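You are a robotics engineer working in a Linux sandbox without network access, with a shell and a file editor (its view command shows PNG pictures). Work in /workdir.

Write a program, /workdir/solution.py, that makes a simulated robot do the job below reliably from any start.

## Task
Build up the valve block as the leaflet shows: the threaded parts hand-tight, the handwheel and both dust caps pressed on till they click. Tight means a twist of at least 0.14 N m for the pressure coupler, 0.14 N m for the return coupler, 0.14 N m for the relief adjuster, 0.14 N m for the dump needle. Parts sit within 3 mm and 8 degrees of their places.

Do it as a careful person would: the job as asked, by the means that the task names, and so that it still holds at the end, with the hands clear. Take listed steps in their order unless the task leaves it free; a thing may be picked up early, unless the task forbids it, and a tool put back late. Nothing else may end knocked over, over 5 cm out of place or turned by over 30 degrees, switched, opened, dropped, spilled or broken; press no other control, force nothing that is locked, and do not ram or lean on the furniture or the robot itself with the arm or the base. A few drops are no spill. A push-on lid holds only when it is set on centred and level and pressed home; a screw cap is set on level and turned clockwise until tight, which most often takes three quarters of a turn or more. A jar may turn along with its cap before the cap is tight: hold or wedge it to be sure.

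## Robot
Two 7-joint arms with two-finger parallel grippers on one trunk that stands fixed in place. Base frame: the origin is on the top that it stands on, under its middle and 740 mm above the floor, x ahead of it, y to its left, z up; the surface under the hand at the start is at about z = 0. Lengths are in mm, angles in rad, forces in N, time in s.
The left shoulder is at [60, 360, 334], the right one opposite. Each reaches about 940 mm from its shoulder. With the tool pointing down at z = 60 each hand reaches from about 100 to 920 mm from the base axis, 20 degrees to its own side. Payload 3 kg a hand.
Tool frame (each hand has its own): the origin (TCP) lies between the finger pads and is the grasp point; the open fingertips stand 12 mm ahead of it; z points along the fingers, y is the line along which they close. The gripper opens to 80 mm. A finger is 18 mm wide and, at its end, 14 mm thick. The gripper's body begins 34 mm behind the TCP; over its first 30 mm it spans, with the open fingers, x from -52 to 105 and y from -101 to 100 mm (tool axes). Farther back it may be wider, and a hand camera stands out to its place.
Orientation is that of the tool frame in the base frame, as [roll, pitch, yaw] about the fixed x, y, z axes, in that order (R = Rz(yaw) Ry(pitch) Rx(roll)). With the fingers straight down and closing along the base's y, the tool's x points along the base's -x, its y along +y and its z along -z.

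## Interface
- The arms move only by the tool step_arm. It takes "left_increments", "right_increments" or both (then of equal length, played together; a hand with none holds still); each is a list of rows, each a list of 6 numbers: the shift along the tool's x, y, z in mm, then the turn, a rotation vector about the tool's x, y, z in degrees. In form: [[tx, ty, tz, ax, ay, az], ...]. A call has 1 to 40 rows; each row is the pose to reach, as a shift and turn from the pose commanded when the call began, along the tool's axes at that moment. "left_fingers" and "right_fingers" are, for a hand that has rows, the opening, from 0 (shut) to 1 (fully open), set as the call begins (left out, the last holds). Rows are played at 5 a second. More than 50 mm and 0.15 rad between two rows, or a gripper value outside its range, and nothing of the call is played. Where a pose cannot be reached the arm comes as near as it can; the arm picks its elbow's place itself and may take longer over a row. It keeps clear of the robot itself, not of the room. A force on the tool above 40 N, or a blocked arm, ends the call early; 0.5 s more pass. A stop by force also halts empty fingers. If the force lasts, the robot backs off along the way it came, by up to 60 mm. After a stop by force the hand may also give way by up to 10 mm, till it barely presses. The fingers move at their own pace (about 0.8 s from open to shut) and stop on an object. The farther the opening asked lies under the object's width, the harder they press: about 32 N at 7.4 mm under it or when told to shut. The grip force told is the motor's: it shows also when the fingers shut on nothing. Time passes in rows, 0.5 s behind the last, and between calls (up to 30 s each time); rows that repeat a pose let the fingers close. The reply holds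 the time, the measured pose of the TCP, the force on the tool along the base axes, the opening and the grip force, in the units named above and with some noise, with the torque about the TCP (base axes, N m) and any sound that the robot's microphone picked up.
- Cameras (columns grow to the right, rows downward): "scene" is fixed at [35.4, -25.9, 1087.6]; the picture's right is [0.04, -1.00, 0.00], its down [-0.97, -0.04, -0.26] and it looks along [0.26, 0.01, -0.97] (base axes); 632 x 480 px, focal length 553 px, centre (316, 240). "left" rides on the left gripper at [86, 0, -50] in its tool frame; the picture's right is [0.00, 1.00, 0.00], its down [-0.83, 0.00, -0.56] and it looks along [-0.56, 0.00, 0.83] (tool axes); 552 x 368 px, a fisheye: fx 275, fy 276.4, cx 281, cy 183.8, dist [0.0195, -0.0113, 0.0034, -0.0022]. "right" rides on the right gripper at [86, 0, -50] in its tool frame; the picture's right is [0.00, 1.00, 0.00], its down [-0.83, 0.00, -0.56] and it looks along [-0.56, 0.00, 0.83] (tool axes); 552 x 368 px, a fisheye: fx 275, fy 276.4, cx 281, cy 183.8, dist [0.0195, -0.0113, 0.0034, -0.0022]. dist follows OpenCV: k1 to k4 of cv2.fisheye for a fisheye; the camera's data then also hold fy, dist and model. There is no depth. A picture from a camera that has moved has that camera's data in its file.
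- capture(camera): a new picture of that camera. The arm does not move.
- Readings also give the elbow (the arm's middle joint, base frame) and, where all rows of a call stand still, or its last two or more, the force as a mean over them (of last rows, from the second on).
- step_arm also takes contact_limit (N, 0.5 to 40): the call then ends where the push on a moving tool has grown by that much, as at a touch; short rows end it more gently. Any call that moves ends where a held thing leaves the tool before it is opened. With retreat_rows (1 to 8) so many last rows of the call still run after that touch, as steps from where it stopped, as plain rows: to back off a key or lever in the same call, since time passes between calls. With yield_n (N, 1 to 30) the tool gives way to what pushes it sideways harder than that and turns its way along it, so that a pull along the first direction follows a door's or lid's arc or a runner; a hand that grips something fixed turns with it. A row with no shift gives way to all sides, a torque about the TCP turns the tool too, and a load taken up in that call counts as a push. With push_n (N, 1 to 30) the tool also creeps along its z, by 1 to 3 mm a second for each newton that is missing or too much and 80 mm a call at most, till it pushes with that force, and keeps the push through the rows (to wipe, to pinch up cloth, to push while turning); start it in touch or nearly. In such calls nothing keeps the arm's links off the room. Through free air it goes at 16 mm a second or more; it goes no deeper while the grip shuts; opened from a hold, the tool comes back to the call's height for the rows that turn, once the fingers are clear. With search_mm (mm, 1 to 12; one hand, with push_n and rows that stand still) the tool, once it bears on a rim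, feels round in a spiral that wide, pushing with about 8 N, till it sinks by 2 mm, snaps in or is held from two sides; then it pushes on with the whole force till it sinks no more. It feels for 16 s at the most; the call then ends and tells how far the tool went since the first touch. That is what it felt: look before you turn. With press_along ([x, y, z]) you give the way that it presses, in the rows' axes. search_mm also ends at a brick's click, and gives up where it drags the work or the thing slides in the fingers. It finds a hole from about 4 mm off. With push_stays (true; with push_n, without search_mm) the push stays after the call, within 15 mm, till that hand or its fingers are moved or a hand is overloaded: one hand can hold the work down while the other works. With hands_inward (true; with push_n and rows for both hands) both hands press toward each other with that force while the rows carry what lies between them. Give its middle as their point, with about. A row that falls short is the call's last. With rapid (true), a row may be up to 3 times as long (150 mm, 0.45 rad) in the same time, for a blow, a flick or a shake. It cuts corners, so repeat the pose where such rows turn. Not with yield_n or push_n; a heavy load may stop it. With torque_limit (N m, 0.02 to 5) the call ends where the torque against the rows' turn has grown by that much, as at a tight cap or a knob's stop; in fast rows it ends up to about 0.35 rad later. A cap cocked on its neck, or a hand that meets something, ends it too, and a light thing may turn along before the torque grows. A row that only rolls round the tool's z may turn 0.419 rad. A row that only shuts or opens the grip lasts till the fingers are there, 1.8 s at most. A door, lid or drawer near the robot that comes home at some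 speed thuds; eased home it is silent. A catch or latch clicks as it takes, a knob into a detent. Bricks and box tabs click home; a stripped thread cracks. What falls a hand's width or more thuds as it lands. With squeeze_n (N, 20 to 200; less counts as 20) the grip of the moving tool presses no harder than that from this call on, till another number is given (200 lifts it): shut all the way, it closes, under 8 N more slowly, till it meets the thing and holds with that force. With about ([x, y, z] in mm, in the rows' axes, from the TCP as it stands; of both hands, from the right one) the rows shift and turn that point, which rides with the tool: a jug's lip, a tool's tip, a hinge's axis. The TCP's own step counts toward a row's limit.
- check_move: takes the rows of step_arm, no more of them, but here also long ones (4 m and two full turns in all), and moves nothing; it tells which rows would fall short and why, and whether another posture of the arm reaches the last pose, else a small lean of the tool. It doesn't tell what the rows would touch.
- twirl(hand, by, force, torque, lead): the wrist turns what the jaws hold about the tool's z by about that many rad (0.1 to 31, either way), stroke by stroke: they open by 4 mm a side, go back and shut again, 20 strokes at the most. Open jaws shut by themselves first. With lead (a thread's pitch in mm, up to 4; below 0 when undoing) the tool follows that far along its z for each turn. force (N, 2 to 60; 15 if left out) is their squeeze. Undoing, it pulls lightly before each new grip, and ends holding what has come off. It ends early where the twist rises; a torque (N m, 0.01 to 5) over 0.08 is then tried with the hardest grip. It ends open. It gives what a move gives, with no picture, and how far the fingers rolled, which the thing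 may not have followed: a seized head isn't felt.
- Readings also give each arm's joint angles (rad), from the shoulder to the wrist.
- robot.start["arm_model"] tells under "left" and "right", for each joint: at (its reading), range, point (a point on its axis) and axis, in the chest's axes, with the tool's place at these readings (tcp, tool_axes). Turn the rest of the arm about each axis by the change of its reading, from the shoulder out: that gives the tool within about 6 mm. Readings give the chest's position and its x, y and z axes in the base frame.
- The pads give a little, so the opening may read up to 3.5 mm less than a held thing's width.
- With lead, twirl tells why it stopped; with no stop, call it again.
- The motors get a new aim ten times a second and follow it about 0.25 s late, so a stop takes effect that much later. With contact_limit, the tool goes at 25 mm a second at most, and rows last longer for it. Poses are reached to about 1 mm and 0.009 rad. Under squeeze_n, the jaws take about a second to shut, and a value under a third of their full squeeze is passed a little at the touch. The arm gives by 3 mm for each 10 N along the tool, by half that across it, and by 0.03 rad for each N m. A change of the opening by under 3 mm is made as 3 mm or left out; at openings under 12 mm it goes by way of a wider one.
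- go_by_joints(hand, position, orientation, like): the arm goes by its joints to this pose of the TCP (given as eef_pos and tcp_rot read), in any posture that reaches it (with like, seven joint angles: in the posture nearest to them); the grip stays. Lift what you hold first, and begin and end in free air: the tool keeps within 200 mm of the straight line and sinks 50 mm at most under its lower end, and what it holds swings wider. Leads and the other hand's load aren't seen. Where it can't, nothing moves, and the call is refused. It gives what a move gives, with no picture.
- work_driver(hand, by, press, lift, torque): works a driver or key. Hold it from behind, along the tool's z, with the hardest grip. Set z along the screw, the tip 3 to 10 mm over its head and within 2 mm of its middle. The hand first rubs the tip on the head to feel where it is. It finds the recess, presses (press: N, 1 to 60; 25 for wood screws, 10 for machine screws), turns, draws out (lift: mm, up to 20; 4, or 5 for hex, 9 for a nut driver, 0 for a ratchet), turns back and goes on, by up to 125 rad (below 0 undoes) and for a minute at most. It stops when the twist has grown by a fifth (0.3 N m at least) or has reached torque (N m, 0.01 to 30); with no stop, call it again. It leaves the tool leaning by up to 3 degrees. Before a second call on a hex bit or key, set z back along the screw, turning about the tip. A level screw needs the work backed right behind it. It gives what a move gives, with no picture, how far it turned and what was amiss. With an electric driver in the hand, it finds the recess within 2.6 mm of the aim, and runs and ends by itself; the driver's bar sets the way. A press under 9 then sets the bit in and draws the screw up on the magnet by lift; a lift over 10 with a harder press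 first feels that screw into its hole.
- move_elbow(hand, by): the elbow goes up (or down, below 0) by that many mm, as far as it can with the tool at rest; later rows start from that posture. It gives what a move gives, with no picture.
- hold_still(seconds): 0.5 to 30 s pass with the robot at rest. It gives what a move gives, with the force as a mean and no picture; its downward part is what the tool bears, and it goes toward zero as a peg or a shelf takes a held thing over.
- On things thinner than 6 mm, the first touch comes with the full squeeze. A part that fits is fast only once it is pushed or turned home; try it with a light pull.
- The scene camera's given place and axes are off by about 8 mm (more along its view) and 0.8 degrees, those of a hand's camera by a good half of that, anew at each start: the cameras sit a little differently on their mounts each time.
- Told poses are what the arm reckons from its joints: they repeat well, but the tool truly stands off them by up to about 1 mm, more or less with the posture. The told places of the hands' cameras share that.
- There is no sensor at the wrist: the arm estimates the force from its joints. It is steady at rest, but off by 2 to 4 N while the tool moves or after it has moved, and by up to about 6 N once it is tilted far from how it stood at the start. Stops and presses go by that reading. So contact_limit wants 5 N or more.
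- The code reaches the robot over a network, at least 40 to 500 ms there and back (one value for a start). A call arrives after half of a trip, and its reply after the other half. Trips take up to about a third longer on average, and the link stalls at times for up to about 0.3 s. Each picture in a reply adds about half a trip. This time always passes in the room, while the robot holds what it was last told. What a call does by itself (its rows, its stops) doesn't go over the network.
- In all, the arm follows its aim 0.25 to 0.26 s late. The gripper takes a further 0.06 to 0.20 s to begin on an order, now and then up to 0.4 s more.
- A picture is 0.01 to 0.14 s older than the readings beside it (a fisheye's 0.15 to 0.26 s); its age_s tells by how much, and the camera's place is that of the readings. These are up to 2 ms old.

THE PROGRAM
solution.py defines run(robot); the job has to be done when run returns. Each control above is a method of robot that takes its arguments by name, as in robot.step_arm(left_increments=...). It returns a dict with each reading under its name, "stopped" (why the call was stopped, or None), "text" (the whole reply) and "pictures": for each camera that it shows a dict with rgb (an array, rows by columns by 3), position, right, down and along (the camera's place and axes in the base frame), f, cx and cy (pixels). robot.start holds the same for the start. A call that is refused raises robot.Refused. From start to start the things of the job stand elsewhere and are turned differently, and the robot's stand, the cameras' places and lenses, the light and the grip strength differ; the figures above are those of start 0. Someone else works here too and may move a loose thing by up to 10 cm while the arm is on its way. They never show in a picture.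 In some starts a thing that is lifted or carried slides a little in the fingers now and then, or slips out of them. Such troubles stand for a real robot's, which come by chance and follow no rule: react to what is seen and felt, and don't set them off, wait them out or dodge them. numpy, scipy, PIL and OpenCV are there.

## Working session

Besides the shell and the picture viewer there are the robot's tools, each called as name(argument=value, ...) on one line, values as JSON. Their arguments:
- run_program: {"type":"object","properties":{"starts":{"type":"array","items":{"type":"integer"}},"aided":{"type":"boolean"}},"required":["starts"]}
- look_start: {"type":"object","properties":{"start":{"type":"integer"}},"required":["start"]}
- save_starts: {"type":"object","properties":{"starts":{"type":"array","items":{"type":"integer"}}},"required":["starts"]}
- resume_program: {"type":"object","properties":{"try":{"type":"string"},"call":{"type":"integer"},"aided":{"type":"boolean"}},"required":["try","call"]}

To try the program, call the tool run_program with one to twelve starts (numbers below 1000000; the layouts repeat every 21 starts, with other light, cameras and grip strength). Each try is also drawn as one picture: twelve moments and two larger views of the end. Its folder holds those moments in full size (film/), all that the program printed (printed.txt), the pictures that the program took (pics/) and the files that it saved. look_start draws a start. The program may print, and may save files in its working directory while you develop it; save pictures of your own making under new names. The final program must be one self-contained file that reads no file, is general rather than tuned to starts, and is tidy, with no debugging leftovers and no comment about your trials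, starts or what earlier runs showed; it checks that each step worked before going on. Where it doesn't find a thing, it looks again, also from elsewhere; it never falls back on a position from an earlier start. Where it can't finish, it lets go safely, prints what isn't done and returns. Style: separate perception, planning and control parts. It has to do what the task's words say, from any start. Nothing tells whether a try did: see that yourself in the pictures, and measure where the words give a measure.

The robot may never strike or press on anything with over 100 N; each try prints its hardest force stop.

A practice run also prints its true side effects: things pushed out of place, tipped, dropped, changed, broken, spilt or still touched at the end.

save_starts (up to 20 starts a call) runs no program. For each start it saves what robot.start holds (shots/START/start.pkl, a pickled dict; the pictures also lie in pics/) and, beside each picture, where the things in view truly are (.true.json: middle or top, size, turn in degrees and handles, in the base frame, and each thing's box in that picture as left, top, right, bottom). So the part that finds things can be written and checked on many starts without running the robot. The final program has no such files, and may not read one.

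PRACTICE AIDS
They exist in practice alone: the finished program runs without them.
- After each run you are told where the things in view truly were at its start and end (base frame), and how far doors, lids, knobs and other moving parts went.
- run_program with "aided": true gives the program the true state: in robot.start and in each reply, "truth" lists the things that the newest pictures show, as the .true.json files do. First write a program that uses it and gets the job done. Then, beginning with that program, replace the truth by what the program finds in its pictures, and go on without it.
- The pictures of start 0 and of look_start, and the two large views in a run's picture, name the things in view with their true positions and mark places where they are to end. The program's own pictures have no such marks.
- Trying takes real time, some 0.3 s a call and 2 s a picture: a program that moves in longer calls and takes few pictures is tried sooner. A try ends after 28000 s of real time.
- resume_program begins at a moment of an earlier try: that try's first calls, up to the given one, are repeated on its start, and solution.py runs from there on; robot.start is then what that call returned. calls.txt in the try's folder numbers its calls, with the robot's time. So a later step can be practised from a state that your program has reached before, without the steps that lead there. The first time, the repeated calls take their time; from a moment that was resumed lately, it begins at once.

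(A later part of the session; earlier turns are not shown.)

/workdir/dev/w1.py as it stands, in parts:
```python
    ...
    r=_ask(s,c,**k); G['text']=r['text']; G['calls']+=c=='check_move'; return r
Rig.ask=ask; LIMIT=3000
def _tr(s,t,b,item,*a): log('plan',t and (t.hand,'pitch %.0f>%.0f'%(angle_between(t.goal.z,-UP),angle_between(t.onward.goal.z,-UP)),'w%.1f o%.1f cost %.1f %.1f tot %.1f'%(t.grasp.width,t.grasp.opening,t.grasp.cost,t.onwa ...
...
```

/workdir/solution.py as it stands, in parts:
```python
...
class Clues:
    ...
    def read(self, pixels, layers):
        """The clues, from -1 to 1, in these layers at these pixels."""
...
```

```bash
cd /workdir && cat src/70_work.py src/80_job.py; cat dev/e12.py; cat ed.py
```

```text
# ======================================================================================
# Control: handling the parts
# ======================================================================================

@dataclass
class Load:
    """A part between a hand's fingers, with its pose in the tool frame, and the transfer that it is part of."""
    hand: str
    part: Item
    width: float
    transfer: Reach


class Fitter:
    """Picks parts up, sets them in or down, screws them tight, presses them home and feels how they sit."""

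    def __init__(self, lookout):
        self.lookout, self.arms, self.rig = lookout, lookout.arms, lookout.rig
        self.plan, self.bench = lookout.plan, lookout.bench
        self.load = None

    def pick(self, item, clues, planning):
        """Takes a part up in the way that planning() gives. Returns the targets that it is then meant for."""
        rig = self.rig
        with self.arms.at(planning) as reach:
            hand, grasp, way = reach.hand, reach.grasp, reach.hover.p - reach.goal.p
            above = way * min(1, (item.top + 4 - lowest(reach.goal, FINGER_SPHERES)) / way[2])
            rig.glide(hand, reach.goal.shifted(above + 12 * unit(way)), opening=grasp.opening)
            goal = self.lookout.confirm(hand, item, clues).pose @ item.pose.inverse() @ reach.goal
            if rig.lower(hand, goal, above, 5, 8) > 1.5 or np.linalg.norm(rig.pose(hand).p - goal.p) > 3:
                rig.barred.append(reach.goal)
                raise Trouble(f"the hand did not get all the way down to the {item.kind.name}")
            if not grasp.fits(rig.fingers(hand, 0)):
                rig.fingers(hand, grasp.opening)
                raise Trouble(f"the fingers did not close on the {item.kind.name} as they should")
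            self.lookout.lose(item)
            self.load = Load(hand, grasp.held(reach.goal), rig.width(hand), reach)
        return reach.targets

    def _carrying(self, targets):
        """The way to one of the targets; at need the one that was planned with the pick, or else the way back."""
        load = self.load
        known = load.transfer.onward if targets is load.transfer.targets else load.transfer
        return self.arms.at(lambda: self.plan.placing(load.hand, load.part, load.width, targets) or known, load.part)

    def _release(self):
        load, self.load = self.load, None
        self.rig.fingers(load.hand, load.width + RELEASE_GAP)
        return Item(load.part.kind, self.rig.pose(load.hand) @ load.part.pose)

    def set_down(self, targets):
        with self._carrying(targets) as reach:
            self.rig.lower(reach.hand, reach.goal.shifted(-1.0 * UP), 20 * UP, 1.5, 6)
            self.bench.loose.append(self._release())

    def insert(self, step, seats):
        """Sets the held part in or on its port, feeling round where it does not go in at once, and lets go."""
        rig, load = self.rig, self.load
        with self._carrying(seats) as reach:
            hand, foot = reach.hand, reach.goal @ load.part.pose
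            above = (self.bench.mouth(step) + 6 - foot.p[2]) * UP
            rig.glide(hand, reach.goal.shifted(above + 12 * UP), 10)
            middle = reach.goal.shifted(block_drift(rig.view(hand), self.bench))
            shortfalls = []
            for aside in PROBES:
                shortfalls.append(rig.lower(hand, middle.shifted(aside), above, 1.5, 7))
                if shortfalls[-1] < 2.2:
                    break
                rig.glide(hand, middle.shifted(aside + above), 5)
            else:
                if min(shortfalls) > 6:
                    raise Trouble(f"the {step} does not go in")
                rig.lower(hand, middle.shifted(PROBES[np.argmin(shortfalls)]), above, 1.5, 7)
            self._release()

    def screw(self, step):
        """Turns a threaded part clockwise, stroke by stroke. Returns whether it got tight."""
        with self.arms.at(lambda: self.plan.turning(step)) as reach:
            hand, rig, stroke = reach.hand, self.rig, reach.stroke
            rig.glide(hand, Pose(reach.goal.p + (step.entry - step.home) * UP, reach.hover.R), 8, step.kind.twirl_opening)
            for _ in range(int(360 * ((step.entry - step.home) / THREAD_PITCH + 3) / stroke)):
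                stop = rig.twirl(hand, stroke)
                if "rose to the torque" in stop or "hold nothing" in stop:
                    return "rose to the torque" in stop
                rig.roll_to(hand, reach.hover.R)
        return False

    def gauge(self, step):
        """Feels with the shut fingertips how high a part stands in its port; presses a push fit home first.

        Returns the height of its foot, or None where it is not there.
        """
        rig, kind = self.rig, step.kind
        with self.arms.at(lambda: self.plan.touching(step)) as reach:
            hand = reach.hand

            def touch(foot, pace, force):
                """Heads for the top of the part as if its foot were this high; returns how high that turns out to be."""
                depth = reach.goal.p[2] - FINGERTIP - kind.height - foot
                rig.glide(hand, reach.goal.shifted(-depth * UP), pace, contact_limit=force)
                return rig.pose(hand).p[2] - FINGERTIP - kind.height

            rig.glide(hand, reach.hover, opening=0)
            foot = touch(step.entry + 2, 3, 8)
            if foot < step.entry + 3.5:
                foot = touch(step.home - 8, 0.6, 8)
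            if step.fastening == "press" and step.home - 2 < foot < step.entry + 3.5:
                foot = touch(step.home - 15, 0.5, PRESS_FORCE)
            if step.fastening == "none" and abs(foot - step.home) < 3:
                rig.glide(hand, reach.goal.shifted(18 * UP))
                rig.fingers(hand, 2 * kind.radius + 12)
                rig.glide(hand, reach.goal, 5, contact_limit=8)
                girth = rig.fingers(hand, 0)
                rig.fingers(hand, 2 * kind.radius + 12)
                if abs(girth - 2 * kind.radius_at(kind.height) + 0.8) > 2:
                    return None
            return foot if foot > step.home - 3 else None


# ======================================================================================
# The job
# ======================================================================================

class Job:
    """The leaflet's steps in their order, each checked and tried anew where it went wrong."""

    def __init__(self, robot):
        self.rig, self.bench = Rig(robot), Bench()
        self.plan = Planner(self.rig, self.bench)
        self.arms = Arms(self.rig, self.plan)
        self.lookout = Lookout(self.arms)
        self.fitter = Fitter(self.lookout)
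        self.done = []
        self.placed = None                   # the current step's part, once it is at its port

    def build(self):
        self.arms.rise(350)
        self.lookout.survey(self.lookout.find_fixtures())
        for step in STEPS:
            self.fit(step)
            self.done.append(step)

    def fit(self, step):
        self.rig.barred, self.rig.sounds = [], ""
        for _ in range(ATTEMPTS):
            try:
                if not self.placed:
                    self.bring(step)
                return self.fasten(step)
            except Lost:
                raise
            except Trouble as trouble:
                print(f"{step}: {trouble}")
                self.empty_hand(step, isinstance(trouble, Slipped))
        raise Trouble(f"gave up on the {step}")

    def bring(self, step):
        """Fetches the step's part and sets it at its port, by way of another place if it lies awkwardly."""
        seats = self.plan.seat_targets(step)
        for _ in range(4):
            item, clues = self.lookout.locate(step.kind)
            try:
                targets = self.fitter.pick(item, clues, lambda: self.plan.fetching(item, seats))
            except Blocked:
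                self.make_room(item)
                continue
            if targets is seats:
                self.fitter.insert(step, seats)
                return self.note_placed(step)
            self.fitter.set_down(targets)
        raise Trouble(f"cannot get a fitting grip on the {step.kind.name}")

    def make_room(self, item):
        neighbour = self.plan.hindrance(item)
        if not neighbour:
            raise Trouble(f"found no way to take the {item.kind.name}")
        neighbour, clues = self.lookout.inspect(neighbour)
        if neighbour:
            self.move_aside(neighbour, clues)

    def move_aside(self, item, clues):
        self.fitter.set_down(self.fitter.pick(item, clues, lambda: self.plan.restaging(item)))

    def note_placed(self, step):
        self.placed = Item(step.kind, self.bench.seat(step, step.home if step.fastening == "none" else step.entry))
        self.bench.fitted.append(self.placed)

    def note_gone(self):
        self.bench.fitted.remove(self.placed)
        self.lookout.trail.append(self.placed.centre)
        self.placed = None

    def fasten(self, step):
        """Screws or presses the placed part home, and checks how it sits."""
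        tight = step.fastening != "screw" or self.fitter.screw(step)
        foot = self.fitter.gauge(step)
        if foot is None:
            self.note_gone()
            raise Trouble("it is not in its port")
        if foot > max(step.home + SEAT_TOLERANCE, step.entry * (step.fastening == "screw")):
            self.take_back(step, foot)
            raise Trouble(f"it stood {foot - step.home:.0f} mm too high")
        if not tight or foot > step.home + SEAT_TOLERANCE:
            raise Trouble("it is not tight yet")
        if step.fastening == "press" and "snap" not in self.rig.sounds:
            raise Trouble("it has not clicked yet")
        self.placed.pose, self.placed = self.bench.seat(step, step.home), None

    def take_back(self, step, foot):
        """Takes a part that sits badly off its port, for a fresh start."""
        self.note_gone()
        item = Item(step.kind, self.bench.seat(step, foot))
        self.bench.loose.append(item)
        try:
            self.move_aside(item, self.lookout.examine(item))
        finally:
            if item in self.bench.loose:
                self.bench.loose.remove(item)
                self.note_placed(step)

    def empty_hand(self, step, slipped):
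        """Sets down what is still held, or notes where it fell."""
        load = self.fitter.load
        if load and not slipped:
            part = load.transfer.grasp.part
            with suppress(Trouble):
                self.fitter.set_down(self.plan.free_targets(part.kind, round(part.tilt) if part.stands else 90 + part.kind.lean, part.centre))
        if self.fitter.load:
            spot = self.rig.pose(load.hand).p
            self.lookout.trail.append(spot)
            self.fitter.load = None
            self.rig.fingers(load.hand, 80)
            if load.part.kind is step.kind and np.linalg.norm((spot - self.bench.seat(step, 0).p)[:2]) < 20:
                self.note_placed(step)

    def finish(self):
        for hand in HANDS:
            with suppress(Trouble):
                self.arms.park(hand)


def run(robot):
    job = Job(robot)
    try:
        job.build()
    except Trouble as trouble:
        print(f"Stopped: {trouble}.")
    finally:
        job.finish()
        left = [str(step) for step in STEPS if step not in job.done]
        print("Not done: " + ", ".join(left) + "." if left else "The valve block is built up.")

import pickle
def run(robot):
    job=Job(robot); rig,bench,plan,arms=job.rig,job.bench,job.plan,job.arms
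    arms.rise(350); arms.park('left'); arms.park('right')
    bench.block=level(290,-80); bench.leaflet=level(460,-82)
    item=Item(RED_CAP,level(184,-352)); out=[]
    sp=plan.space('right',80); G=grid(range(-180,180,5),range(-35,65,5),(15,19,23,30),(-45,-21,0,21,45),(-4,0,4))
    R=turn('z',G[:,0])@turn('y',G[:,1])@DOWN; P=np.c_[np.tile(item.centre[:2],(len(G),1)),G[:,2]]+R[:,:,1]*G[:,3:4]-R[:,:,0]*G[:,4:5]
    C=P[:,None]+sp.tool_spheres[:,:3]@R.swapaxes(1,2); r=sp.tool_spheres[:,3]; body=len(HAND_SPHERES)
    gs=np.concatenate([sp._gaps(sp.solids,c,r).min(1) for c in np.array_split(C,40)]); gg=np.concatenate([sp._gaps(sp.guards,c[:,:body],r[:body]).min(1) for c in np.array_split(C,40)])
    ok=(gs>-2)&(gg>-14)&(gg<12); print(ok.sum())
    for hand,yaw,pitch in (('right',150,-20),('right',-150,-20),('right',-45,40),('right',45,35),('left',-150,-15),('left',45,30)):
        T=Pose(np.array([215,-352,130.]),turn('z',yaw)@turn('y',pitch)@DOWN)
        for k in range(4):
            reach=plan.reach(hand,plan.space(hand,80),[[T.shifted(-90*UP+[20,0,0]),T]])
            if not reach: continue
            try: arms.go(reach); break
            except Trouble as e: print(hand,yaw,e)
        else:
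            print('no',hand,yaw); continue
        near=np.flatnonzero(ok&(np.abs((G[:,0]-yaw+180)%360-180)<=32)&(np.abs(G[:,1]-pitch)<=25)); RANDOM.shuffle(near); print(hand,yaw,len(near))
        for i in near[:260]:
            g=Pose(P[i],R[i]); path=[g.shifted(-g.z*d) for d in (90,30,20,16,12,10,8,6,4,2,0)]
            rows=[figures_of(rig.aims[hand].inverse()@p).tolist() for p in path]
            try: t=robot.check_move(**{hand+'_increments':rows})['text']
            except robot.Refused as e: t='REFUSED '+str(e)
            out.append((hand,G[i],P[i],R[i],gs[i],gg[i],t))
        pickle.dump(out,open('checks.pkl','wb'))
    job.finish()
def sub(f,a,b):
    f='/workdir/src/'+f if not f.startswith(('dev','/')) else f
    s=open(f).read(); assert s.count(a)==1,(f,a,s.count(a)); open(f,'w').write(s.replace(a,b))
def between(f,a,z,b):
    f='/workdir/src/'+f if not f.startswith(('dev','/')) else f
    s=open(f).read(); assert s.count(a)==1,(f,a,s.count(a)); i=s.index(a); j=s.index(z,i+len(a)) if z else len(s); open(f,'w').write(s[:i]+b+s[j:])
```

```bash
cd /workdir && cat src/*.py dev/w1.py > solution.py; cat lib.py m1.py m5.py p8.py; ls runs runs/020 runs/018 runs/020/*1 | head -80
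```

```text
import pickle,time,sys,glob,json,os
for f in sorted(glob.glob('/workdir/src/[0-4]*.py')): exec(compile(open(f).read(),f,'exec'))
np.set_printoptions(precision=2,suppress=True,linewidth=200)
L=pickle.load(open('/workdir/layouts.pkl','rb'))
START=pickle.load(open('/workdir/shots/0/start.pkl','rb'))
def block_of(layout):
    b=[x for x in L[layout%21] if 'board' in x['name']][0]; return np.array(b['centre'][:2])+[0,235 if 'coup' in b['name'] else -235]
def toolpose(now,h): return Pose(np.array(now[h+'_eef_pos'],float),Rotation.from_euler('xyz',now[h+'_tcp_rot']).as_matrix())
def oldview(s):
    v=View(s['hand'],s,toolpose(s['now'],s['hand']),CAMERA,s['now'][s['hand']+'_width']); v.tag=s['tag']; v.truth=s['truth']; v.width=s['now'][s['hand']+'_width']; v.raw=s['rgb']
    return v
def draw(v,items,k=2,box=None):
    im=cv2.resize(v.raw[...,::-1],None,fx=k,fy=k,interpolation=cv2.INTER_CUBIC)
    for pts,col in items:
        for u in (v.project(pts)+0.5)*k-0.5:
            if np.abs(u).max()<9000: cv2.circle(im,(int(round(u[0])),int(round(u[1]))),0 if k<3 else 1,col,-1)
    return im
def sheet(ims,cols,name='v/a.png'):
    H=max(i.shape[0] for i in ims); W=max(i.shape[1] for i in ims)
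    ims=[cv2.copyMakeBorder(i,0,H-i.shape[0],0,W-i.shape[1],0) for i in ims]
    while len(ims)%cols: ims.append(ims[0]*0)
    cv2.imwrite(name,np.vstack([np.hstack(ims[i:i+cols]) for i in range(0,len(ims),cols)]))
def edges(s,step=1.5):
    pts=[]
    if s.rounding==s.half[0]:
        a=np.radians(np.arange(0,360,10))
        for z in (-1,1): pts.append(s.pose.apply(np.c_[np.cos(a)*s.half[0],np.sin(a)*s.half[0],0*a+z*s.half[2]]))
    else:
        for ax in range(3):
            for u,v in grid((-1,1),(-1,1)):
                q=np.zeros((int(2*s.half[ax]/step)+2,3)); q[:,ax]=np.linspace(-1,1,len(q)); q[:,(ax+1)%3]=u; q[:,(ax+2)%3]=v; pts.append(s.pose.apply(q*s.half))
    return np.vstack(pts)
def load(d,tags=None):
    seats,places,lf=pickle.load(open('/workdir/cal.pkl','rb'))[d]; S=pickle.load(open(d+'/shots.pkl','rb')); V=[]
    for s in S:
        if tags is None or s['tag'].split()[0] in tags:
            v=oldview(s); v.camera=v.tool@Pose(*seats[v.hand]); V.append(v)
    return V,Bench(Pose(*places),Pose(*lf))
def crop(v,P,half,size,items=(),up=UP):
    """perspective crop about P, half mm wide, with `up` upward"""
    z=unit(P-v.camera.p); x=unit(np.cross(z,up)); y=np.cross(z,x); g=np.linspace(-half,half,size)
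    pts=P+g[None,:,None]*x+g[:,None,None]*y; px=v.project(pts).astype(np.float32)
    im=cv2.remap(np.ascontiguousarray(v.raw[...,::-1]),px,None,cv2.INTER_CUBIC); D=np.linalg.norm(P-v.camera.p)
    for q,col in items:
        d=q-v.camera.p; u=np.c_[d@x,d@y]/(d@z)[:,None]*D
        for a in (u+half)/(2*half)*(size-1):
            if np.abs(a).max()<5000: cv2.circle(im,(int(round(a[0])),int(round(a[1]))),0,col,-1)
    return im
from p8 import *
def metas(d):
    M=pickle.load(open(d+'/meta.pkl','rb')); F=sorted([f for f in glob.glob(d+'/pics/*.json') if not os.path.basename(f).startswith('000')],key=lambda f:int(os.path.basename(f).split('_')[0]))
    F=[f for f in F if 'scene' not in f and 'true' not in f]
    if len(F)!=len(M): print('pics',len(F),len(M))
    for m,f in zip(M,F): m['file']=f[:-5]
    return M[:len(F)]
def mview(d,m):
    f=m['file']; pic=json.load(open(f+'.json')); pic['rgb']=cv2.imread(f+'.png')[...,::-1].copy()
    v=View(m['hand'],pic,Pose(*m['tool']),Pose(*m['mount']),m['width']); v.raw=pic['rgb']; v.truth=m['truth']; return v
def mitem(x): return Item(BYNAME[x[0]],Pose(*x[1]))
def mbench(m): return Bench(Pose(*m['block']),Pose(*m['leaflet']),[mitem(x) for x in m['loose']],[mitem(x) for x in m['fitted']])
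def viz(c):
    H,W=c.view.open.shape; l=c.layers.reshape(-1,H,W).astype(float)
    g=lambda i: np.clip(l[i]-128,0,127)*2
    a=np.dstack([np.maximum(g(0),g(7)),np.maximum.reduce([g(0),g(4),g(8),g(3)/2]),np.maximum.reduce([g(0),g(6),g(4),g(8)])]).astype(np.uint8)
    e=np.uint8(np.clip(2*np.hypot(l[9]-128,l[10]-128),0,255))
    return [c.view.raw[...,::-1],a,cv2.cvtColor(e,8)]
import p8; p8.viz=viz
if __name__=='__main__':
  ims=[]
  for d in ('runs/017_start0','runs/017_start3'):
    last=None
    for m in metas(d):
        if m['load'] and m['step']!=last:
            last=m['step']; v=mview(d,m); B=mbench(m); c=Clues(v,B,RIG.outline()); it=mitem(m['load']); it.pose=v.tool@it.pose
            for o in B.loose+B.fitted: c.claim(o)
            ims.append(panel(c,it,400,30))
  sheet(ims[:4],4)
from m1 import *
d='runs/020_start1'; ims=[]; it=Item(CHECK_SPRING,level(264,50,10))
c0=[]
for m in metas(d):
    if m['block'] and m['leaflet'] and m['call']<740:
        v=mview(d,m); B=mbench(m); dist=np.linalg.norm(v.camera.p-it.centre)
        if dist<300 and v.sees(it.centre[None],B.fixed()).all():
            c=Clues(v,B,RIG.outline()); f=refit([c],it); c2=Clues(v,B,RIG.outline(),False); f2=refit([c2],it)
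            c0.append((dist,m['call'],m['tag'],f.match,f.support,f2.match,f2.support,c))
for x in sorted(c0,key=lambda x:x[0])[:16]: print(round(x[0]),x[1],x[2],np.round(x[3:7],2),x[-1].view.camera.p-it.centre)
sheet([panel(x[-1],it,200,30) for x in sorted(c0,key=lambda x:x[0])[:7]],7)
from p6 import *
def panel(c,it,size=230,half=32):
    v=c.view; raw=v.raw; a=viz(c); out=[]
    p,l,w,worth=c.probes(it); r=c.read(v.project(p+it.centre),l); e=l>=len(MATERIALS)
    for k,im in enumerate(a):
        v.raw=np.ascontiguousarray(im[...,::-1]); out.append(crop(v,it.centre,half,size,[(p[e]+it.centre,(0,0,255))] if k==2 else []))
    v.raw=raw; cv2.putText(out[1],'%.0f+%.0f/%.0f'%((r*w)[~e].sum(),(r*w)[e].sum(),worth),(3,14),0,0.5,(0,255,255))
    return np.vstack(out)
if __name__=='__main__':
  ims=[]
  for d,xy in (('runs/014_start1',(-30,84)),('runs/015_start32',(66,44))):
    V,B=load(d,('survey','calib','close')); T=truth_of(d); it=min(T,key=lambda i:np.linalg.norm((i.centre-B.block.p)[:2]-xy))
    V=sorted([v for v in V if v.sees(it.centre[None]+UP*10,B.fixed())[0]],key=lambda v:np.linalg.norm(v.camera.p-it.centre))[:7]
    ims+=[panel(Clues(v,B,RIG.outline()),it) for v in V]
  sheet(ims,7)
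runs:
003_start0
004_start0
005_start0
006_start2
007_start0
008_start0
009_start20
010_start5
011_start0
012_start0
013_start0
013_start10
013_start3
013_start4
013_start7
013_start8
014_start1
014_start10
015_start21
015_start25
015_start29
015_start30
015_start32
015_start33
015_start34
015_start35
015_start36
015_start38
015_start40
015_start41
016_start25
016_start35
016_start41
017_start0
017_start3
018_start0
018_start3
019_start20
019_start5
019_start9
020_start1
020_start10
020_start14
020_start16
020_start17
020_start19
020_start20
020_start9
021_start16ls: cannot access 'runs/020': No such file or directory
ls: cannot access 'runs/018': No such file or directory
ls: cannot access 'runs/020/*1': No such file or directory
```

```bash
cd /workdir && sed -i 's/LIMIT=3000/LIMIT=4500/' dev/w1.py && cat src/*.py dev/w1.py > solution.py && python -c "import ast;ast.parse(open('solution.py').read())"
```

```text
(no output)
```

run_program(starts=[16,2,4,6,7,8,12,13], aided=true)

```text
start 16: the program ran to its end; ended at 3289 s after 1062 calls; force stops 0; side effects: none; picture: runs/022_start16/film.png
truly, at the start (base frame, mm): check poppet middle [401.0, 44.0, 21.0], turned -133.0 degrees; check spring middle [432.0, 193.0, 16.0], turned 18.0 degrees; check poppet middle [196.0, 42.0, 21.0], turned 179.0 degrees; check spring middle [180.0, -42.0, 16.0], turned 124.0 degrees; relief poppet middle [407.0, -35.0, 21.0], turned 46.0 degrees; relief spring middle [322.0, -188.0, 26.0], turned -51.0 degrees; pressure coupler middle [153.0, -159.0, 33.0], turned -153.0 degrees; return coupler middle [313.0, -495.0, 28.0], turned 32.0 degrees; relief adjuster middle [415.0, -359.0, 19.0], turned -70.0 degrees; dump needle middle [174.0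, -271.0, 28.0], turned 19.0 degrees; pressure dust cap middle [184.0, -352.0, 9.0], turned 31.0 degrees; return dust cap middle [200.0, -435.0, 12.0], turned 16.0 degrees; dump handwheel middle [292.0, 403.0, 9.0], turned 57.0 degrees; leaflet middle [552.0, -82.0, 133.0], turned -92.0 degrees; coupler board middle [290.0, -315.0, 12.0], turned -90.0 degrees; poppet board middle [290.0, 155.0, 10.0], turned -90.0 degrees
truly, at the end (base frame, mm): pressure coupler middle [318.0, -44.0, 83.0], turned -121.0 degrees; return coupler middle [318.0, -116.0, 78.0], turned 95.0 degrees; relief adjuster middle [262.0, -44.0, 69.0], turned -25.0 degrees; pressure dust cap middle [153.0, -287.0, 9.0], turned 28.0 degrees; return dust cap middle [200.0, -435.0, 12.0], turned 16.0 degrees; dump handwheel middle [262.0, -116.0, 95.0], turned 10.0 degrees
1776 #763 pressure dust cap at P: the pressure dust cap is no longer where it was
2006 #824 pressure dust cap at P: found no way to take the pressure dust cap
2334 #865 pressure dust cap at P: found no way to take the pressure dust cap
2613 #909 pressure dust cap at P: found no way to take the pressure dust cap
2670 #929 pressure dust cap at P: found no way to take the pressure dust cap
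2947 #973 pressure dust cap at P: found no way to take the pressure dust cap
3193 #1011 pressure dust cap at P: found no way to take the pressure dust cap
3247 #1025 pressure dust cap at P: found no way to take the pressure dust cap
3247 #1025 Stopped: gave up on the pressure dust cap at P.
3289 #1029 Not done: pressure dust cap at P, return dust cap at T.
3289 #1029 cpu 1105 mem 298

start 2: the program ran to its end; ended at 2324 s after 1073 calls; force stops 0; side effects: none; picture: runs/022_start2/film.png
truly, at the start (base frame, mm): check poppet middle [161.0, 189.0, 21.0], turned 149.0 degrees; check spring middle [382.0, 403.0, 16.0], turned 43.0 degrees; check poppet middle [174.0, 70.0, 21.0], turned -49.0 degrees; check spring middle [278.0, 505.0, 16.0], turned -15.0 degrees; relief poppet middle [326.0, 480.0, 21.0], turned -1.0 degrees; relief spring middle [381.0, 312.0, 16.0], turned -68.0 degrees; pressure coupler middle [328.0, -244.0, 33.0], turned -69.0 degrees; return coupler middle [228.0, -323.0, 28.0], turned -61.0 degrees; relief adjuster middle [394.0, 217.0, 19.0], turned 38.0 degrees; dump needle middle [108.0, -59.0, 28.0], turned -46.0 degrees; pressure dust cap middle [506.0, -195.0, 9.0], turned 37.0 degrees; return dust cap middle [140.0, -165.0, 12.0], turned -93.0 degrees; dump handwheel middle [438.0, 460.0, 9.0], turned 48.0 degrees; leaflet middle [546.0, 96.0, 133.0], turned -88.0 degrees; coupler board middle [290.0, -115.0, 12.0], turned -90.0 degrees; poppet board middle [290.0, 355.0, 10.0], turned -90.0 degrees
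truly, at the end (base frame, mm): pressure coupler middle [318.0, 156.0, 83.0], turned 66.0 degrees; return coupler middle [318.0, 84.0, 78.0], turned -70.0 degrees; relief adjuster middle [262.0, 156.0, 69.0], turned 56.0 degrees; pressure dust cap middle [318.0, 156.0, 117.0], turned 74.0 degrees; return dust cap middle [318.0, 84.0, 100.0], turned -19.0 degrees; dump handwheel middle [262.0, 84.0, 95.0], turned -28.0 degrees
685 #382 relief spring at RELIEF: the relief spring is no longer where it was
848 #468 pressure coupler at P: the part slipped out of the fingers
922 #509 pressure coupler at P: the part slipped out of the fingers
2324 #1064 The valve block is built up.
2324 #1064 cpu 137 mem 314

start 4: the program ran to its end; ended at 2843 s after 1428 calls; force stops 0; side effects: none; picture: runs/022_start4/film.png
truly, at the start (base frame, mm): check poppet middle [383.0, 320.0, 21.0], turned -33.0 degrees; check poppet middle [175.0, -181.0, 21.0], turned 128.0 degrees; check spring middle [456.0, 175.0, 16.0], turned -87.0 degrees; relief spring middle [268.0, 343.0, 16.0], turned -54.0 degrees; pressure coupler middle [415.0, 3.0, 33.0], turned -125.0 degrees; return coupler middle [309.0, -193.0, 38.0], turned -174.0 degrees; relief adjuster middle [250.0, -184.0, 29.0], turned 99.0 degrees; dump needle middle [343.0, -478.0, 28.0], turned 75.0 degrees; pressure dust cap middle [412.0, -60.0, 9.0], turned 68.0 degrees; return dust cap middle [240.0, -440.0, 12.0], turned -65.0 degrees; leaflet middle [584.0, -138.0, 133.0], turned -84.0 degrees; coupler board middle [290.0, -315.0, 12.0], turned -90.0 degrees
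truly, at the end (base frame, mm): check poppet middle [318.0, -116.0, 51.0], turned -78.0 degrees; check spring middle [318.0, -116.0, 58.0], turned 20.0 degrees; relief poppet middle [262.0, -44.0, 51.0], turned 152.0 degrees; relief spring middle [262.0, -44.0, 58.0], turned -4.0 degrees; pressure coupler middle [318.0, -44.0, 83.0], turned -140.0 degrees; return coupler middle [309.0, -193.0, 38.0], turned -174.0 degrees; relief adjuster middle [250.0, -184.0, 29.0], turned 99.0 degrees; dump needle middle [343.0, -478.0, 28.0], turned 75.0 degrees; pressure dust cap middle [412.0, -60.0, 9.0], turned 68.0 degrees; return dust cap middle [240.0, -440.0, 12.0], turned -65.0 degrees; dump handwheel middle [94.0, 61.0, 9.0], turned 66.0 degrees
430 #241 relief poppet at RELIEF: the hand did not get all the way down to the relief poppet
1611 #818 return coupler at T: the return coupler is no longer where it was
2818 #1410 Stopped: cannot find the return coupler.
2843 #1413 Not done: return coupler at T, relief adjuster at RELIEF, dump needle at DUMP, dump handwheel at DUMP, pressure dust cap at P, return dust cap at T.
2843 #1413 cpu 321 mem 388

start 6: the program ran to its end; ended at 2050 s after 890 calls; force stops 0; side effects: none; picture: runs/022_start6/film.png
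truly, at the start (base frame, mm): check poppet middle [355.0, 130.0, 31.0], turned -170.0 degrees; relief poppet middle [401.0, 205.0, 21.0], turned -138.0 degrees; relief spring middle [285.0, 373.0, 16.0], turned 148.0 degrees; pressure coupler middle [393.0, -103.0, 33.0], turned 159.0 degrees; return coupler middle [412.0, 39.0, 28.0], turned 31.0 degrees; relief adjuster middle [409.0, -355.0, 19.0], turned 176.0 degrees; dump needle middle [111.0, -199.0, 28.0], turned 48.0 degrees; pressure dust cap middle [435.0, -338.0, 9.0], turned -138.0 degrees; dump handwheel middle [84.0, 178.0, 9.0], turned -66.0 degrees; leaflet middle [562.0, 56.0, 133.0], turned -94.0 degrees; poppet board middle [290.0, 255.0, 10.0], turned -90.0 degrees; coupler board middle [290.0, -215.0, 12.0], turned -90.0 degrees
truly, at the end (base frame, mm): pressure coupler middle [318.0, 56.0, 83.0], turned 7.0 degrees; return coupler middle [318.0, -16.0, 78.0], turned 32.0 degrees; relief adjuster middle [262.0, 56.0, 69.0], turned -136.0 degrees; pressure dust cap middle [318.0, 56.0, 119.0], turned -77.0 degrees; return dust cap middle [318.0, -16.0, 100.0], turned -125.0 degrees; dump handwheel middle [262.0, -16.0, 95.0], turned -132.0 degrees
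813 #427 pressure coupler at P: the part slipped out of the fingers
2050 #887 The valve block is built up.
2050 #887 cpu 107 mem 299

start 7: the program ran to its end; ended at 1746 s after 880 calls; force stops 0; side effects: none; picture: runs/022_start7/film.png
truly, at the start (base frame, mm): check poppet middle [418.0, 185.0, 21.0], turned -44.0 degrees; check spring middle [400.0, 114.0, 16.0], turned -17.0 degrees; check poppet middle [409.0, 9.0, 21.0], turned 8.0 degrees; check spring middle [409.0, -37.0, 16.0], turned -80.0 degrees; relief poppet middle [160.0, 49.0, 21.0], turned 64.0 degrees; relief spring middle [172.0, 95.0, 16.0], turned -158.0 degrees; pressure coupler middle [148.0, -210.0, 33.0], turned -55.0 degrees; return coupler middle [173.0, -104.0, 28.0], turned 129.0 degrees; relief adjuster middle [169.0, -287.0, 19.0], turned 49.0 degrees; dump needle middle [273.0, -388.0, 28.0], turned -109.0 degrees; pressure dust cap middle [418.0, -341.0, 9.0], turned 82.0 degrees; return dust cap middle [326.0, -364.0, 12.0], turned 60.0 degrees; dump handwheel middle [40.0, 187.0, 9.0], turned 5.0 degrees; leaflet middle [563.0, 77.0, 133.0], turned -96.0 degrees; coupler board middle [290.0, -215.0, 12.0], turned -90.0 degrees; poppet board middle [290.0, 255.0, 10.0], turned -90.0 degrees
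truly, at the end (base frame, mm): pressure coupler middle [318.0, 56.0, 83.0], turned -22.0 degrees; return coupler middle [318.0, -16.0, 78.0], turned 144.0 degrees; relief adjuster middle [262.0, 56.0, 69.0], turned 171.0 degrees; dump needle middle [262.0, -16.0, 70.0], turned -151.0 degrees; pressure dust cap middle [318.0, 56.0, 119.0], turned 126.0 degrees; return dust cap middle [318.0, -16.0, 100.0], turned 61.0 degrees; dump handwheel middle [262.0, -16.0, 95.0], turned -55.0 degrees
968 #557 relief adjuster at RELIEF: the hand did not get all the way down to the relief adjuster
1746 #877 The valve block is built up.
1746 #877 cpu 111 mem 319

start 8: the program ran to its end; ended at 2442 s after 1038 calls; force stops 0; side effects: none; picture: runs/022_start8/film.png
truly, at the start (base frame, mm): check poppet middle [363.0, 98.0, 31.0], turned 1.0 degrees; check spring middle [194.0, 298.0, 16.0], turned -58.0 degrees; check poppet middle [395.0, 62.0, 21.0], turned -27.0 degrees; check spring middle [135.0, 31.0, 16.0], turned 180.0 degrees; relief poppet middle [115.0, 219.0, 21.0], turned 169.0 degrees; relief spring middle [471.0, 361.0, 16.0], turned 95.0 degrees; pressure coupler middle [417.0, -46.0, 33.0], turned -174.0 degrees; return coupler middle [423.0, -101.0, 13.0], turned 57.0 degrees; relief adjuster middle [144.0, -120.0, 19.0], turned 32.0 degrees; dump needle middle [180.0, 32.0, 28.0], turned -95.0 degrees; pressure dust cap middle [400.0, -473.0, 9.0], turned -75.0 degrees; return dust cap middle [383.0, -141.0, 12.0], turned 83.0 degrees; dump handwheel middle [293.0, 431.0, 9.0], turned 172.0 degrees; leaflet middle [552.0, 37.0, 133.0], turned -91.0 degrees; poppet board middle [290.0, 255.0, 10.0], turned -90.0 degrees
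truly, at the end (base frame, mm): pressure coupler middle [318.0, 56.0, 83.0], turned -156.0 degrees; return coupler middle [318.0, -16.0, 78.0], turned -120.0 degrees; relief adjuster middle [262.0, 56.0, 69.0], turned 79.0 degrees; dump needle middle [262.0, -16.0, 70.0], turned -94.0 degrees; pressure dust cap middle [318.0, 56.0, 119.0], turned 15.0 degrees; return dust cap middle [318.0, -16.0, 101.0], turned 84.0 degrees; dump handwheel middle [262.0, -16.0, 95.0], turned 84.0 degrees
2442 #1036 The valve block is built up.
2442 #1036 cpu 112 mem 363

start 12: the program ran to its end; ended at 1742 s after 867 calls; force stops 0; side effects: none; picture: runs/022_start12/film.png
truly, at the start (base frame, mm): check poppet middle [111.0, -153.0, 21.0], turned -83.0 degrees; check spring middle [379.0, 334.0, 16.0], turned -25.0 degrees; check poppet middle [135.0, -78.0, 21.0], turned -147.0 degrees; check spring middle [185.0, 229.0, 16.0], turned 118.0 degrees; relief poppet middle [330.0, 247.0, 21.0], turned -116.0 degrees; relief spring middle [75.0, -57.0, 16.0], turned 37.0 degrees; pressure coupler middle [424.0, -207.0, 15.0], turned 96.0 degrees; return coupler middle [404.0, -337.0, 28.0], turned 107.0 degrees; dump needle middle [273.0, -495.0, 28.0], turned 32.0 degrees; pressure dust cap middle [175.0, -527.0, 9.0], turned 142.0 degrees; return dust cap middle [328.0, -570.0, 12.0], turned 43.0 degrees; dump handwheel middle [389.0, 23.0, 9.0], turned -160.0 degrees; leaflet middle [565.0, -79.0, 133.0], turned -93.0 degrees; coupler board middle [290.0, -365.0, 12.0], turned -90.0 degrees; poppet board middle [290.0, 105.0, 10.0], turned -90.0 degrees
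truly, at the end (base frame, mm): pressure coupler middle [318.0, -94.0, 83.0], turned -32.0 degrees; return coupler middle [318.0, -166.0, 78.0], turned 122.0 degrees; relief adjuster middle [262.0, -94.0, 69.0], turned 23.0 degrees; dump needle middle [262.0, -166.0, 70.0], turned 108.0 degrees; pressure dust cap middle [318.0, -94.0, 117.0], turned -127.0 degrees; return dust cap middle [318.0, -166.0, 100.0], turned 163.0 degrees; dump handwheel middle [262.0, -166.0, 95.0], turned -175.0 degrees
solution.py:1676: UserWarning: Gimbal lock detected. Setting third angle to zero since it is not possible to uniquely determine all angles.
  self._stride(hand, waypoint, stride)
1742 #862 The valve block is built up.
1742 #862 cpu 97 mem 301

start 13: the program ran to its end; ended at 2193 s after 909 calls; force stops 0; side effects: none; picture: runs/022_start13/film.png
truly, at the start (base frame, mm): check poppet middle [384.0, -45.0, 21.0], turned 139.0 degrees; check spring middle [332.0, -122.0, 7.0], turned 91.0 degrees; check poppet middle [135.0, -211.0, 21.0], turned 28.0 degrees; check spring middle [337.0, -177.0, 16.0], turned -71.0 degrees; relief poppet middle [116.0, 156.0, 21.0], turned -6.0 degrees; relief spring middle [106.0, 36.0, 16.0], turned 143.0 degrees; pressure coupler middle [318.0, -567.0, 33.0], turned -92.0 degrees; return coupler middle [368.0, -352.0, 28.0], turned 62.0 degrees; relief adjuster middle [136.0, -646.0, 19.0], turned -107.0 degrees; dump needle middle [337.0, -676.0, 28.0], turned -166.0 degrees; pressure dust cap middle [16.0, -504.0, 9.0], turned 133.0 degrees; return dust cap middle [126.0, -464.0, 12.0], turned 166.0 degrees; dump handwheel middle [21.0, -98.0, 9.0], turned 71.0 degrees; leaflet middle [528.0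, -151.0, 133.0], turned -91.0 degrees; coupler board middle [240.0, -465.0, 12.0], turned -90.0 degrees
truly, at the end (base frame, mm): pressure coupler middle [268.0, -194.0, 83.0], turned -19.0 degrees; return coupler middle [268.0, -266.0, 78.0], turned 47.0 degrees; relief adjuster middle [212.0, -194.0, 69.0], turned -2.0 degrees; dump needle middle [212.0, -266.0, 70.0], turned 90.0 degrees; pressure dust cap middle [268.0, -194.0, 119.0], turned -70.0 degrees; return dust cap middle [268.0, -266.0, 100.0], turned -132.0 degrees; dump handwheel middle [212.0, -266.0, 95.0], turned 131.0 degrees
1457 #652 dump needle at DUMP: the fingers did not close on the dump needle as they should
2193 #894 The valve block is built up.
2193 #894 cpu 216 mem 317
```

```bash
cd /workdir && grep -n "===== return coupler" -A70 runs/022_start4/log.txt | grep -v go_by_joints | cut -c1-330 | head -70
```

```text
275:  973.7 #491 ===== return coupler at T
276-  978.3 #493     step_arm left [ 300.9 -208.4  132.3] yaw102 w 79.7 F [1.0, 0.5, -1.2] M [0.08, 0.04, -0.11]   
277-  998.6 #502 inspect None
278- 1284.1 #654 survey missing ['return coupler'] [('pressure dust cap', [412.0, -60.0, 9.0], 0, 0.88), ('return dust cap', [241.0, -441.0, 12.0], 0, 0.87), ('dump handwheel', [94.0, 61.0, 8.0], 0, 0.79), ('dump needle', [343.0, -479.0, 28.0], 0, 0.47), ('relief adjuster', [250.0, -184.0, 29.0], 0, 0.36)]
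279- 1284.1 #654 searched return coupler []
280- 1577.8 #804 survey missing [] [('dump handwheel', [94.0, 61.0, 8.0], 0, 0.77), ('pressure dust cap', [412.0, -60.0, 9.0], 0, 0.88), ('return dust cap', [241.0, -440.0, 12.0], 0, 0.87), ('dump needle', [343.0, -478.0, 28.0], 0, 0.43), ('relief adjuster', [251.0, -184.0, 29.0], 0, 0.36), ('return coupler', [302.0, -195.0, 28.
281- 1577.8 #804 searched return coupler ['return coupler c[ 301.6 -194.7   28. ] tilt0.0 m0.14 s307 ERR[ -7.4  -1.7 -10. ] ttilt0']
282- 1597.3 #811 inspect return coupler c[ 317.2 -205.9   23. ] tilt97.0 m0.17 s636 ERR[  8.2 -12.9 -15. ] ttilt0
283- 1597.3 #811 plan ('left', 'pitch 28>69', 'w27.0 o47.0 cost 1.3 1.4 tot 4.4', 'to', [318.0, -116.0, 78.0]) cpu 141
284- 1607.8 #815     step_arm left [ 329.3 -219.7   69.9] yaw-50 w 46.8 F [0.0, 1.1, -1.9] M [0.03, -0.01, -0.06]   
285- 1611.3 #818     step_arm left [ 336.6 -229.6   93.4] yaw-50 w 46.8 F [-0.3, 3.0, -2.2] M [-0.16, 0.12, -0.09]   
286- 1611.3 #818 PRINT return coupler at T: the return coupler is no longer where it was
287: 1611.3 #818 ===== return coupler at T
288- 1618.1 #821     step_arm left [ 250.6 -166.9  134.4] yaw103 w 79.7 F [0.9, 1.2, -1.2] M [-0.1, -0.25, -0.19]   
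292- 1735.1 #879 BLOCKED left the robot refused: it found no way there; nothing moved [1.17, 0.11, 0.08, 2.41, -0.5, 0.79, -0.88] [1.57, 0.02, -0.05, 2.54, -0.62, 0.75, -0.91]
296- 1740.7 #881 BLOCKED left the robot refused: it found no way there; nothing moved [0.91, 0.13, 0.52, 2.54, -0.2, 0.3, -2.67] [0.75, 0.14, 0.73, 2.58, -0.13, 0.13, -3.25]
297- 1900.8 #965 survey missing ['return coupler'] [('return dust cap', [241.0, -440.0, 12.0], 0, 0.85), ('pressure dust cap', [412.0, -60.0, 9.0], 0, 0.88), ('dump handwheel', [94.0, 61.0, 8.0], 0, 0.77), ('dump needle', [343.0, -479.0, 28.0], 0, 0.45), ('relief adjuster', [250.0, -184.0, 29.0], 0, 0.39)]
298- 1900.8 #965 searched return coupler []
299- 2195.2 #1115 survey missing ['return coupler'] [('return dust cap', [241.0, -441.0, 12.0], 0, 0.88), ('pressure dust cap', [412.0, -60.0, 9.0], 0, 0.88), ('dump handwheel', [94.0, 61.0, 8.0], 0, 0.75), ('dump needle', [343.0, -479.0, 28.0], 0, 0.43), ('relief adjuster', [250.0, -184.0, 29.0], 0, 0.37), ('dump needle', [310.
300- 2195.2 #1115 searched return coupler []
301- 2364.8 #1193 BLOCKED right found no clear way for the arm [-0.26, 0.68, 1.42, 2.33, -0.94, 1.13, -3.32] [-1.19, 0.34, 0.67, 2.1, -0.33, 0.62, -2.99]
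302- 2511.2 #1264 survey missing ['return coupler'] [('return dust cap', [241.0, -440.0, 12.0], 0, 0.86), ('pressure dust cap', [412.0, -59.0, 9.0], 0, 0.87), ('dump handwheel', [94.0, 61.0, 8.0], 0, 0.82), ('dump needle', [343.0, -479.0, 28.0], 0, 0.43), ('relief adjuster', [250.0, -184.0, 29.0], 0, 0.38)]
303- 2511.2 #1264 searched return coupler []
307- 2661.0 #1329 BLOCKED left the robot refused: it found no way there; nothing moved [0.16, -0.11, 1.22, 2.43, 0.15, 0.7, 1.12] [-0.13, -0.32, 1.69, 2.64, 0.22, 0.52, 1.56]
308- 2817.5 #1410 survey missing ['return coupler'] [('return dust cap', [241.0, -440.0, 12.0], 0, 0.85), ('pressure dust cap', [412.0, -60.0, 9.0], 0, 0.87), ('dump handwheel', [94.0, 61.0, 8.0], 0, 0.79), ('dump needle', [343.0, -479.0, 28.0], 0, 0.44), ('dump needle', [310.0, -192.0, 38.0], 0, 0.28), ('relief adjuster', [250.
309- 2817.5 #1410 searched return coupler []
310- 2817.5 #1410 PRINT Stopped: cannot find the return coupler.
311- 2843.2 #1413 PRINT Not done: return coupler at T, relief adjuster at RELIEF, dump needle at DUMP, dump handwheel at DUMP, pressure dust cap at P, return dust cap at T.
312- 2843.2 #1413 PRINT cpu 321 mem 388
```

```bash
cd /workdir && grep -n "===== pressure dust" -A200 runs/022_start16/log.txt | grep -v "go_by_joints\|step_arm" | cut -c1-260 | head -50
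```

```text
473: 1694.4 #742 ===== pressure dust cap at P
478- 1703.1 #747 BLOCKED left the robot refused: it found no way there; nothing moved [1.02, 0.84, 0.33, 1.33, 0.05, 0.97, -1.86] [1.12, 0.83, 0.18, 1.35, 0.09, 0.94, -1.48]
479- 1707.0 #750 inspect pressure dust cap c[ 183.9 -352.4    9. ] tilt0.0 m0.85 s2101 ERR[-0.1 -0.4  0. ] ttilt0
480- 1707.0 #750 plan ('left', 'pitch 36>36', 'w30.4 o80.0 cost 13.5 0.7 tot 22.8', 'to', [318.0, -44.0, 138.0]) cpu 74
481- 1707.0 #750 plan ('left', 'pitch 20>20', 'w30.4 o80.0 cost 13.9 1.8 tot 19.8', 'to', [453.0, 275.0, 22.0]) cpu 81
482- 1729.1 #754 CHECK SHORT left [ 199.  -368.8   26. ] [-0.4 -0.4 -0.8] left hand would fall short: row 5, 6 (row 5: the arm would meet the robot's body; short by 6.0 mm and 0.0 rad; no clear posture reaches the last pose from here)
483- 1729.1 #754 plan ('left', 'pitch 16>16', 'w30.4 o80.0 cost 10.0 0.9 tot 20.8', 'to', [314.0, -40.0, 127.0]) cpu 89
484- 1729.1 #754 plan ('right', 'pitch 57>57', 'w30.4 o80.0 cost 17.5 2.2 tot 24.7', 'to', [482.0, -423.0, 25.0]) cpu 96
488- 1750.6 #756 BLOCKED left the robot refused: it found no way there; nothing moved [1.34, 0.77, -0.24, 1.53, 0.43, 0.83, -1.53] [1.44, 0.81, -0.17, 1.49, 0.53, 0.82, -1.56]
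489- 1750.6 #756 plan ('left', 'pitch 20>20', 'w30.4 o80.0 cost 13.9 0.7 tot 19.8', 'to', [322.0, -40.0, 133.0]) cpu 103
490- 1750.6 #756 plan ('left', 'pitch 20>20', 'w30.4 o80.0 cost 13.1 1.8 tot 20.8', 'to', [452.0, 273.0, 23.0]) cpu 111
493- 1775.8 #763 PRINT pressure dust cap at P: the pressure dust cap is no longer where it was
494: 1775.8 #763 ===== pressure dust cap at P
498- 1788.5 #771 BLOCKED left the robot refused: it found no way there; nothing moved [1.11, 1.1, 0.12, 0.88, 0.06, 1.25, -1.78] [1.26, 1.29, -0.09, 0.48, 0.25, 1.5, -2.27]
502- 1797.3 #774 BLOCKED left the robot refused: it found no way there; nothing moved [1.72, 0.89, -0.82, 1.4, 0.98, 1.03, 1.82] [1.77, 0.88, -0.77, 1.38, 0.93, 1.06, 1.77]
504- 1817.6 #782 searched pressure dust cap ['pressure dust cap c[ 152.3 -288.     9. ] tilt0.0 m0.86 s1821 ERR[-0.7 -1.   0. ] ttilt0']
505- 1846.7 #796 inspect pressure dust cap c[ 153.1 -287.2    9. ] tilt0.0 m0.87 s3110 ERR[ 0.1 -0.2  0. ] ttilt0
506- 1846.7 #796 plan ('right', 'pitch 56>56', 'w30.4 o51.0 cost 8.0 1.2 tot 13.0', 'to', [316.0, -43.0, 134.0]) cpu 122
507- 1846.7 #796 plan ('right', 'pitch 51>51', 'w30.4 o51.0 cost 7.1 2.1 tot 15.1', 'to', [482.0, -422.0, 21.0]) cpu 134
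508- 1891.2 #807 CHECK SHORT right [ 152.7 -289.1   21.9] [-0.2 -0.8 -0.6] right hand would fall short: row 5, 6 (row 5: the arm would meet the robot's body; short by 13.0 mm and 0.0 rad; no clear posture reaches the last pose from here)
509- 1891.2 #807 plan ('right', 'pitch 50>50', 'w30.4 o51.0 cost 5.0 0.5 tot 14.9', 'to', [319.0, -40.0, 127.0]) cpu 148
510- 1891.2 #807 plan ('right', 'pitch 58>58', 'w30.4 o51.0 cost 10.5 1.8 tot 17.2', 'to', [482.0, -423.0, 25.0]) cpu 159
511- 1915.5 #810 CHECK SHORT right [ 153.8 -283.4   14.8] [-0.1 -0.7 -0.6] right hand would fall short: row 5, 6 (row 5: the arm would meet the robot's body; short by 15.0 mm and 0.0 rad; no clear posture reaches the last pose from here; it does with the tool 
512- 1915.5 #810 plan ('right', 'pitch 51>51', 'w30.4 o51.0 cost 8.5 0.5 tot 12.1', 'to', [317.0, -40.0, 133.0]) cpu 167
513- 1915.5 #810 plan ('right', 'pitch 58>58', 'w30.4 o51.0 cost 10.5 1.9 tot 14.8', 'to', [482.0, -423.0, 25.0]) cpu 173
514- 1932.8 #813 CHECK SHORT right [ 155.9 -284.8   21.3] [-0.6 -0.5 -0.6] right hand would fall short: row 6 (row 6: the arm would meet the robot's body; short by 5.0 mm and 0.0 rad; no clear posture reaches the last pose from here; it does with the tool turn
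515- 1932.8 #813 plan ('right', 'pitch 53>53', 'w30.4 o51.0 cost 8.5 0.5 tot 12.5', 'to', [321.0, -43.0, 133.0]) cpu 178
516- 1932.8 #813 plan ('right', 'pitch 57>57', 'w30.4 o51.0 cost 10.5 1.8 tot 14.8', 'to', [482.0, -423.0, 25.0]) cpu 185
517- 1948.7 #817 CHECK SHORT right [ 154.2 -283.8   21.2] [-0.2 -0.8 -0.6] right hand would fall short: row 5, 6 (row 5: the arm would meet the robot's body; short by 6.0 mm and 0.0 rad; no clear posture reaches the last pose from here; it does with the tool t
518- 1948.7 #817 plan ('right', 'pitch 51>51', 'w30.4 o51.0 cost 5.6 0.5 tot 14.4', 'to', [318.0, -42.0, 128.0]) cpu 194
519- 1948.7 #817 plan ('right', 'pitch 47>47', 'w30.4 o80.0 cost 16.3 1.7 tot 20.7', 'to', [482.0, -422.0, 27.0]) cpu 207
520- 1974.1 #820 CHECK SHORT right [ 153.8 -285.2   16.3] [-0.3 -0.7 -0.6] right hand would fall short: row 6 (row 6: the arm would meet the robot's body; short by 14.0 mm and 0.0 rad; no clear posture reaches the last pose from here; it does with the tool tur
521- 1974.1 #820 plan ('right', 'pitch 51>51', 'w30.4 o80.0 cost 12.6 0.5 tot 16.0', 'to', [317.0, -42.0, 128.0]) cpu 222
522- 1974.1 #820 plan ('right', 'pitch 50>50', 'w30.4 o51.0 cost 6.1 1.7 tot 16.6', 'to', [482.0, -422.0, 21.0]) cpu 235
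523- 2006.2 #824 CHECK SHORT right [ 143.  -267.2   16.3] [-0.7 -0.4 -0.6] right hand would fall short: row 6 (row 6: the arm would meet the robot's body; short by 5.0 mm and 0.0 rad; no clear posture reaches the last pose from here; it does with the tool turn
524- 2006.2 #824 plan ('right', 'pitch 57>57', 'w30.4 o80.0 cost 14.6 0.5 tot 17.7', 'to', [318.0, -44.0, 135.0]) cpu 245
525- 2006.2 #824 plan ('right', 'pitch 51>51', 'w30.4 o80.0 cost 14.3 1.6 tot 17.7', 'to', [480.0, -420.0, 24.0]) cpu 262
529- 2006.2 #824 BLOCKED right the robot refused: it found no way there; nothing moved [0.5, 0.15, 0.15, 2.64, 0.06, 1.25, 0.05] [0.52, -0.02, 0.17, 2.93, 0.12, 1.23, 0.03]
530- 2006.2 #824 plan ('right', 'pitch 55>55', 'w30.4 o80.0 cost 15.0 0.5 tot 17.9', 'to', [316.0, -45.0, 134.0]) cpu 273
531- 2006.2 #824 plan ('right', 'pitch 50>50', 'w30.4 o51.0 cost 10.0 1.6 tot 18.0', 'to', [482.0, -422.0, 27.0]) cpu 287
535- 2006.2 #824 BLOCKED right the robot refused: it found no way there; nothing moved [0.5, 0.15, 0.15, 2.64, 0.06, 1.25, 0.05] [0.95, -0.06, -0.29, 2.96, 0.12, 1.19, 0.06]
536- 2006.2 #824 PRINT pressure dust cap at P: found no way to take the pressure dust cap
537: 2006.2 #824 ===== pressure dust cap at P
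538- 2088.2 #838 inspect pressure dust cap c[ 152.7 -287.6    9. ] tilt0.0 m0.86 s3061 ERR[-0.3 -0.6  0. ] ttilt0
539- 2088.2 #838 plan ('right', 'pitch 53>53', 'w30.4 o51.0 cost 8.0 1.2 tot 16.3', 'to', [316.0, -45.0, 134.0]) cpu 299
540- 2088.2 #838 plan ('right', 'pitch 48>48', 'w30.4 o80.0 cost 16.3 2.1 tot 21.8', 'to', [481.0, -422.0, 27.0]) cpu 312
541- 2132.3 #845 CHECK SHORT right [ 151.2 -289.1   21.8] [-0.6 -0.5 -0.6] right hand would fall short: row 6 (row 6: the arm would meet the robot's body; short by 11.0 mm and 0.0 rad; no clear posture reaches the last pose from here; it does with the tool tur
542- 2132.3 #845 plan ('right', 'pitch 52>52', 'w30.4 o51.0 cost 5.6 0.5 tot 16.0', 'to', [318.0, -42.0, 128.0]) cpu 325
543- 2132.3 #845 plan ('right', 'pitch 56>56', 'w30.4 o80.0 cost 14.6 1.9 tot 18.8', 'to', [480.0, -420.0, 24.0]) cpu 339
544- 2162.8 #848 CHECK SHORT right [ 154.3 -286.2   16.3] [-0.6 -0.5 -0.6] right hand would fall short: row 6 (row 6: the arm would meet the robot's body; short by 7.0 mm and 0.0 rad; no clear posture reaches the last pose from here; it does with the tool turn
```

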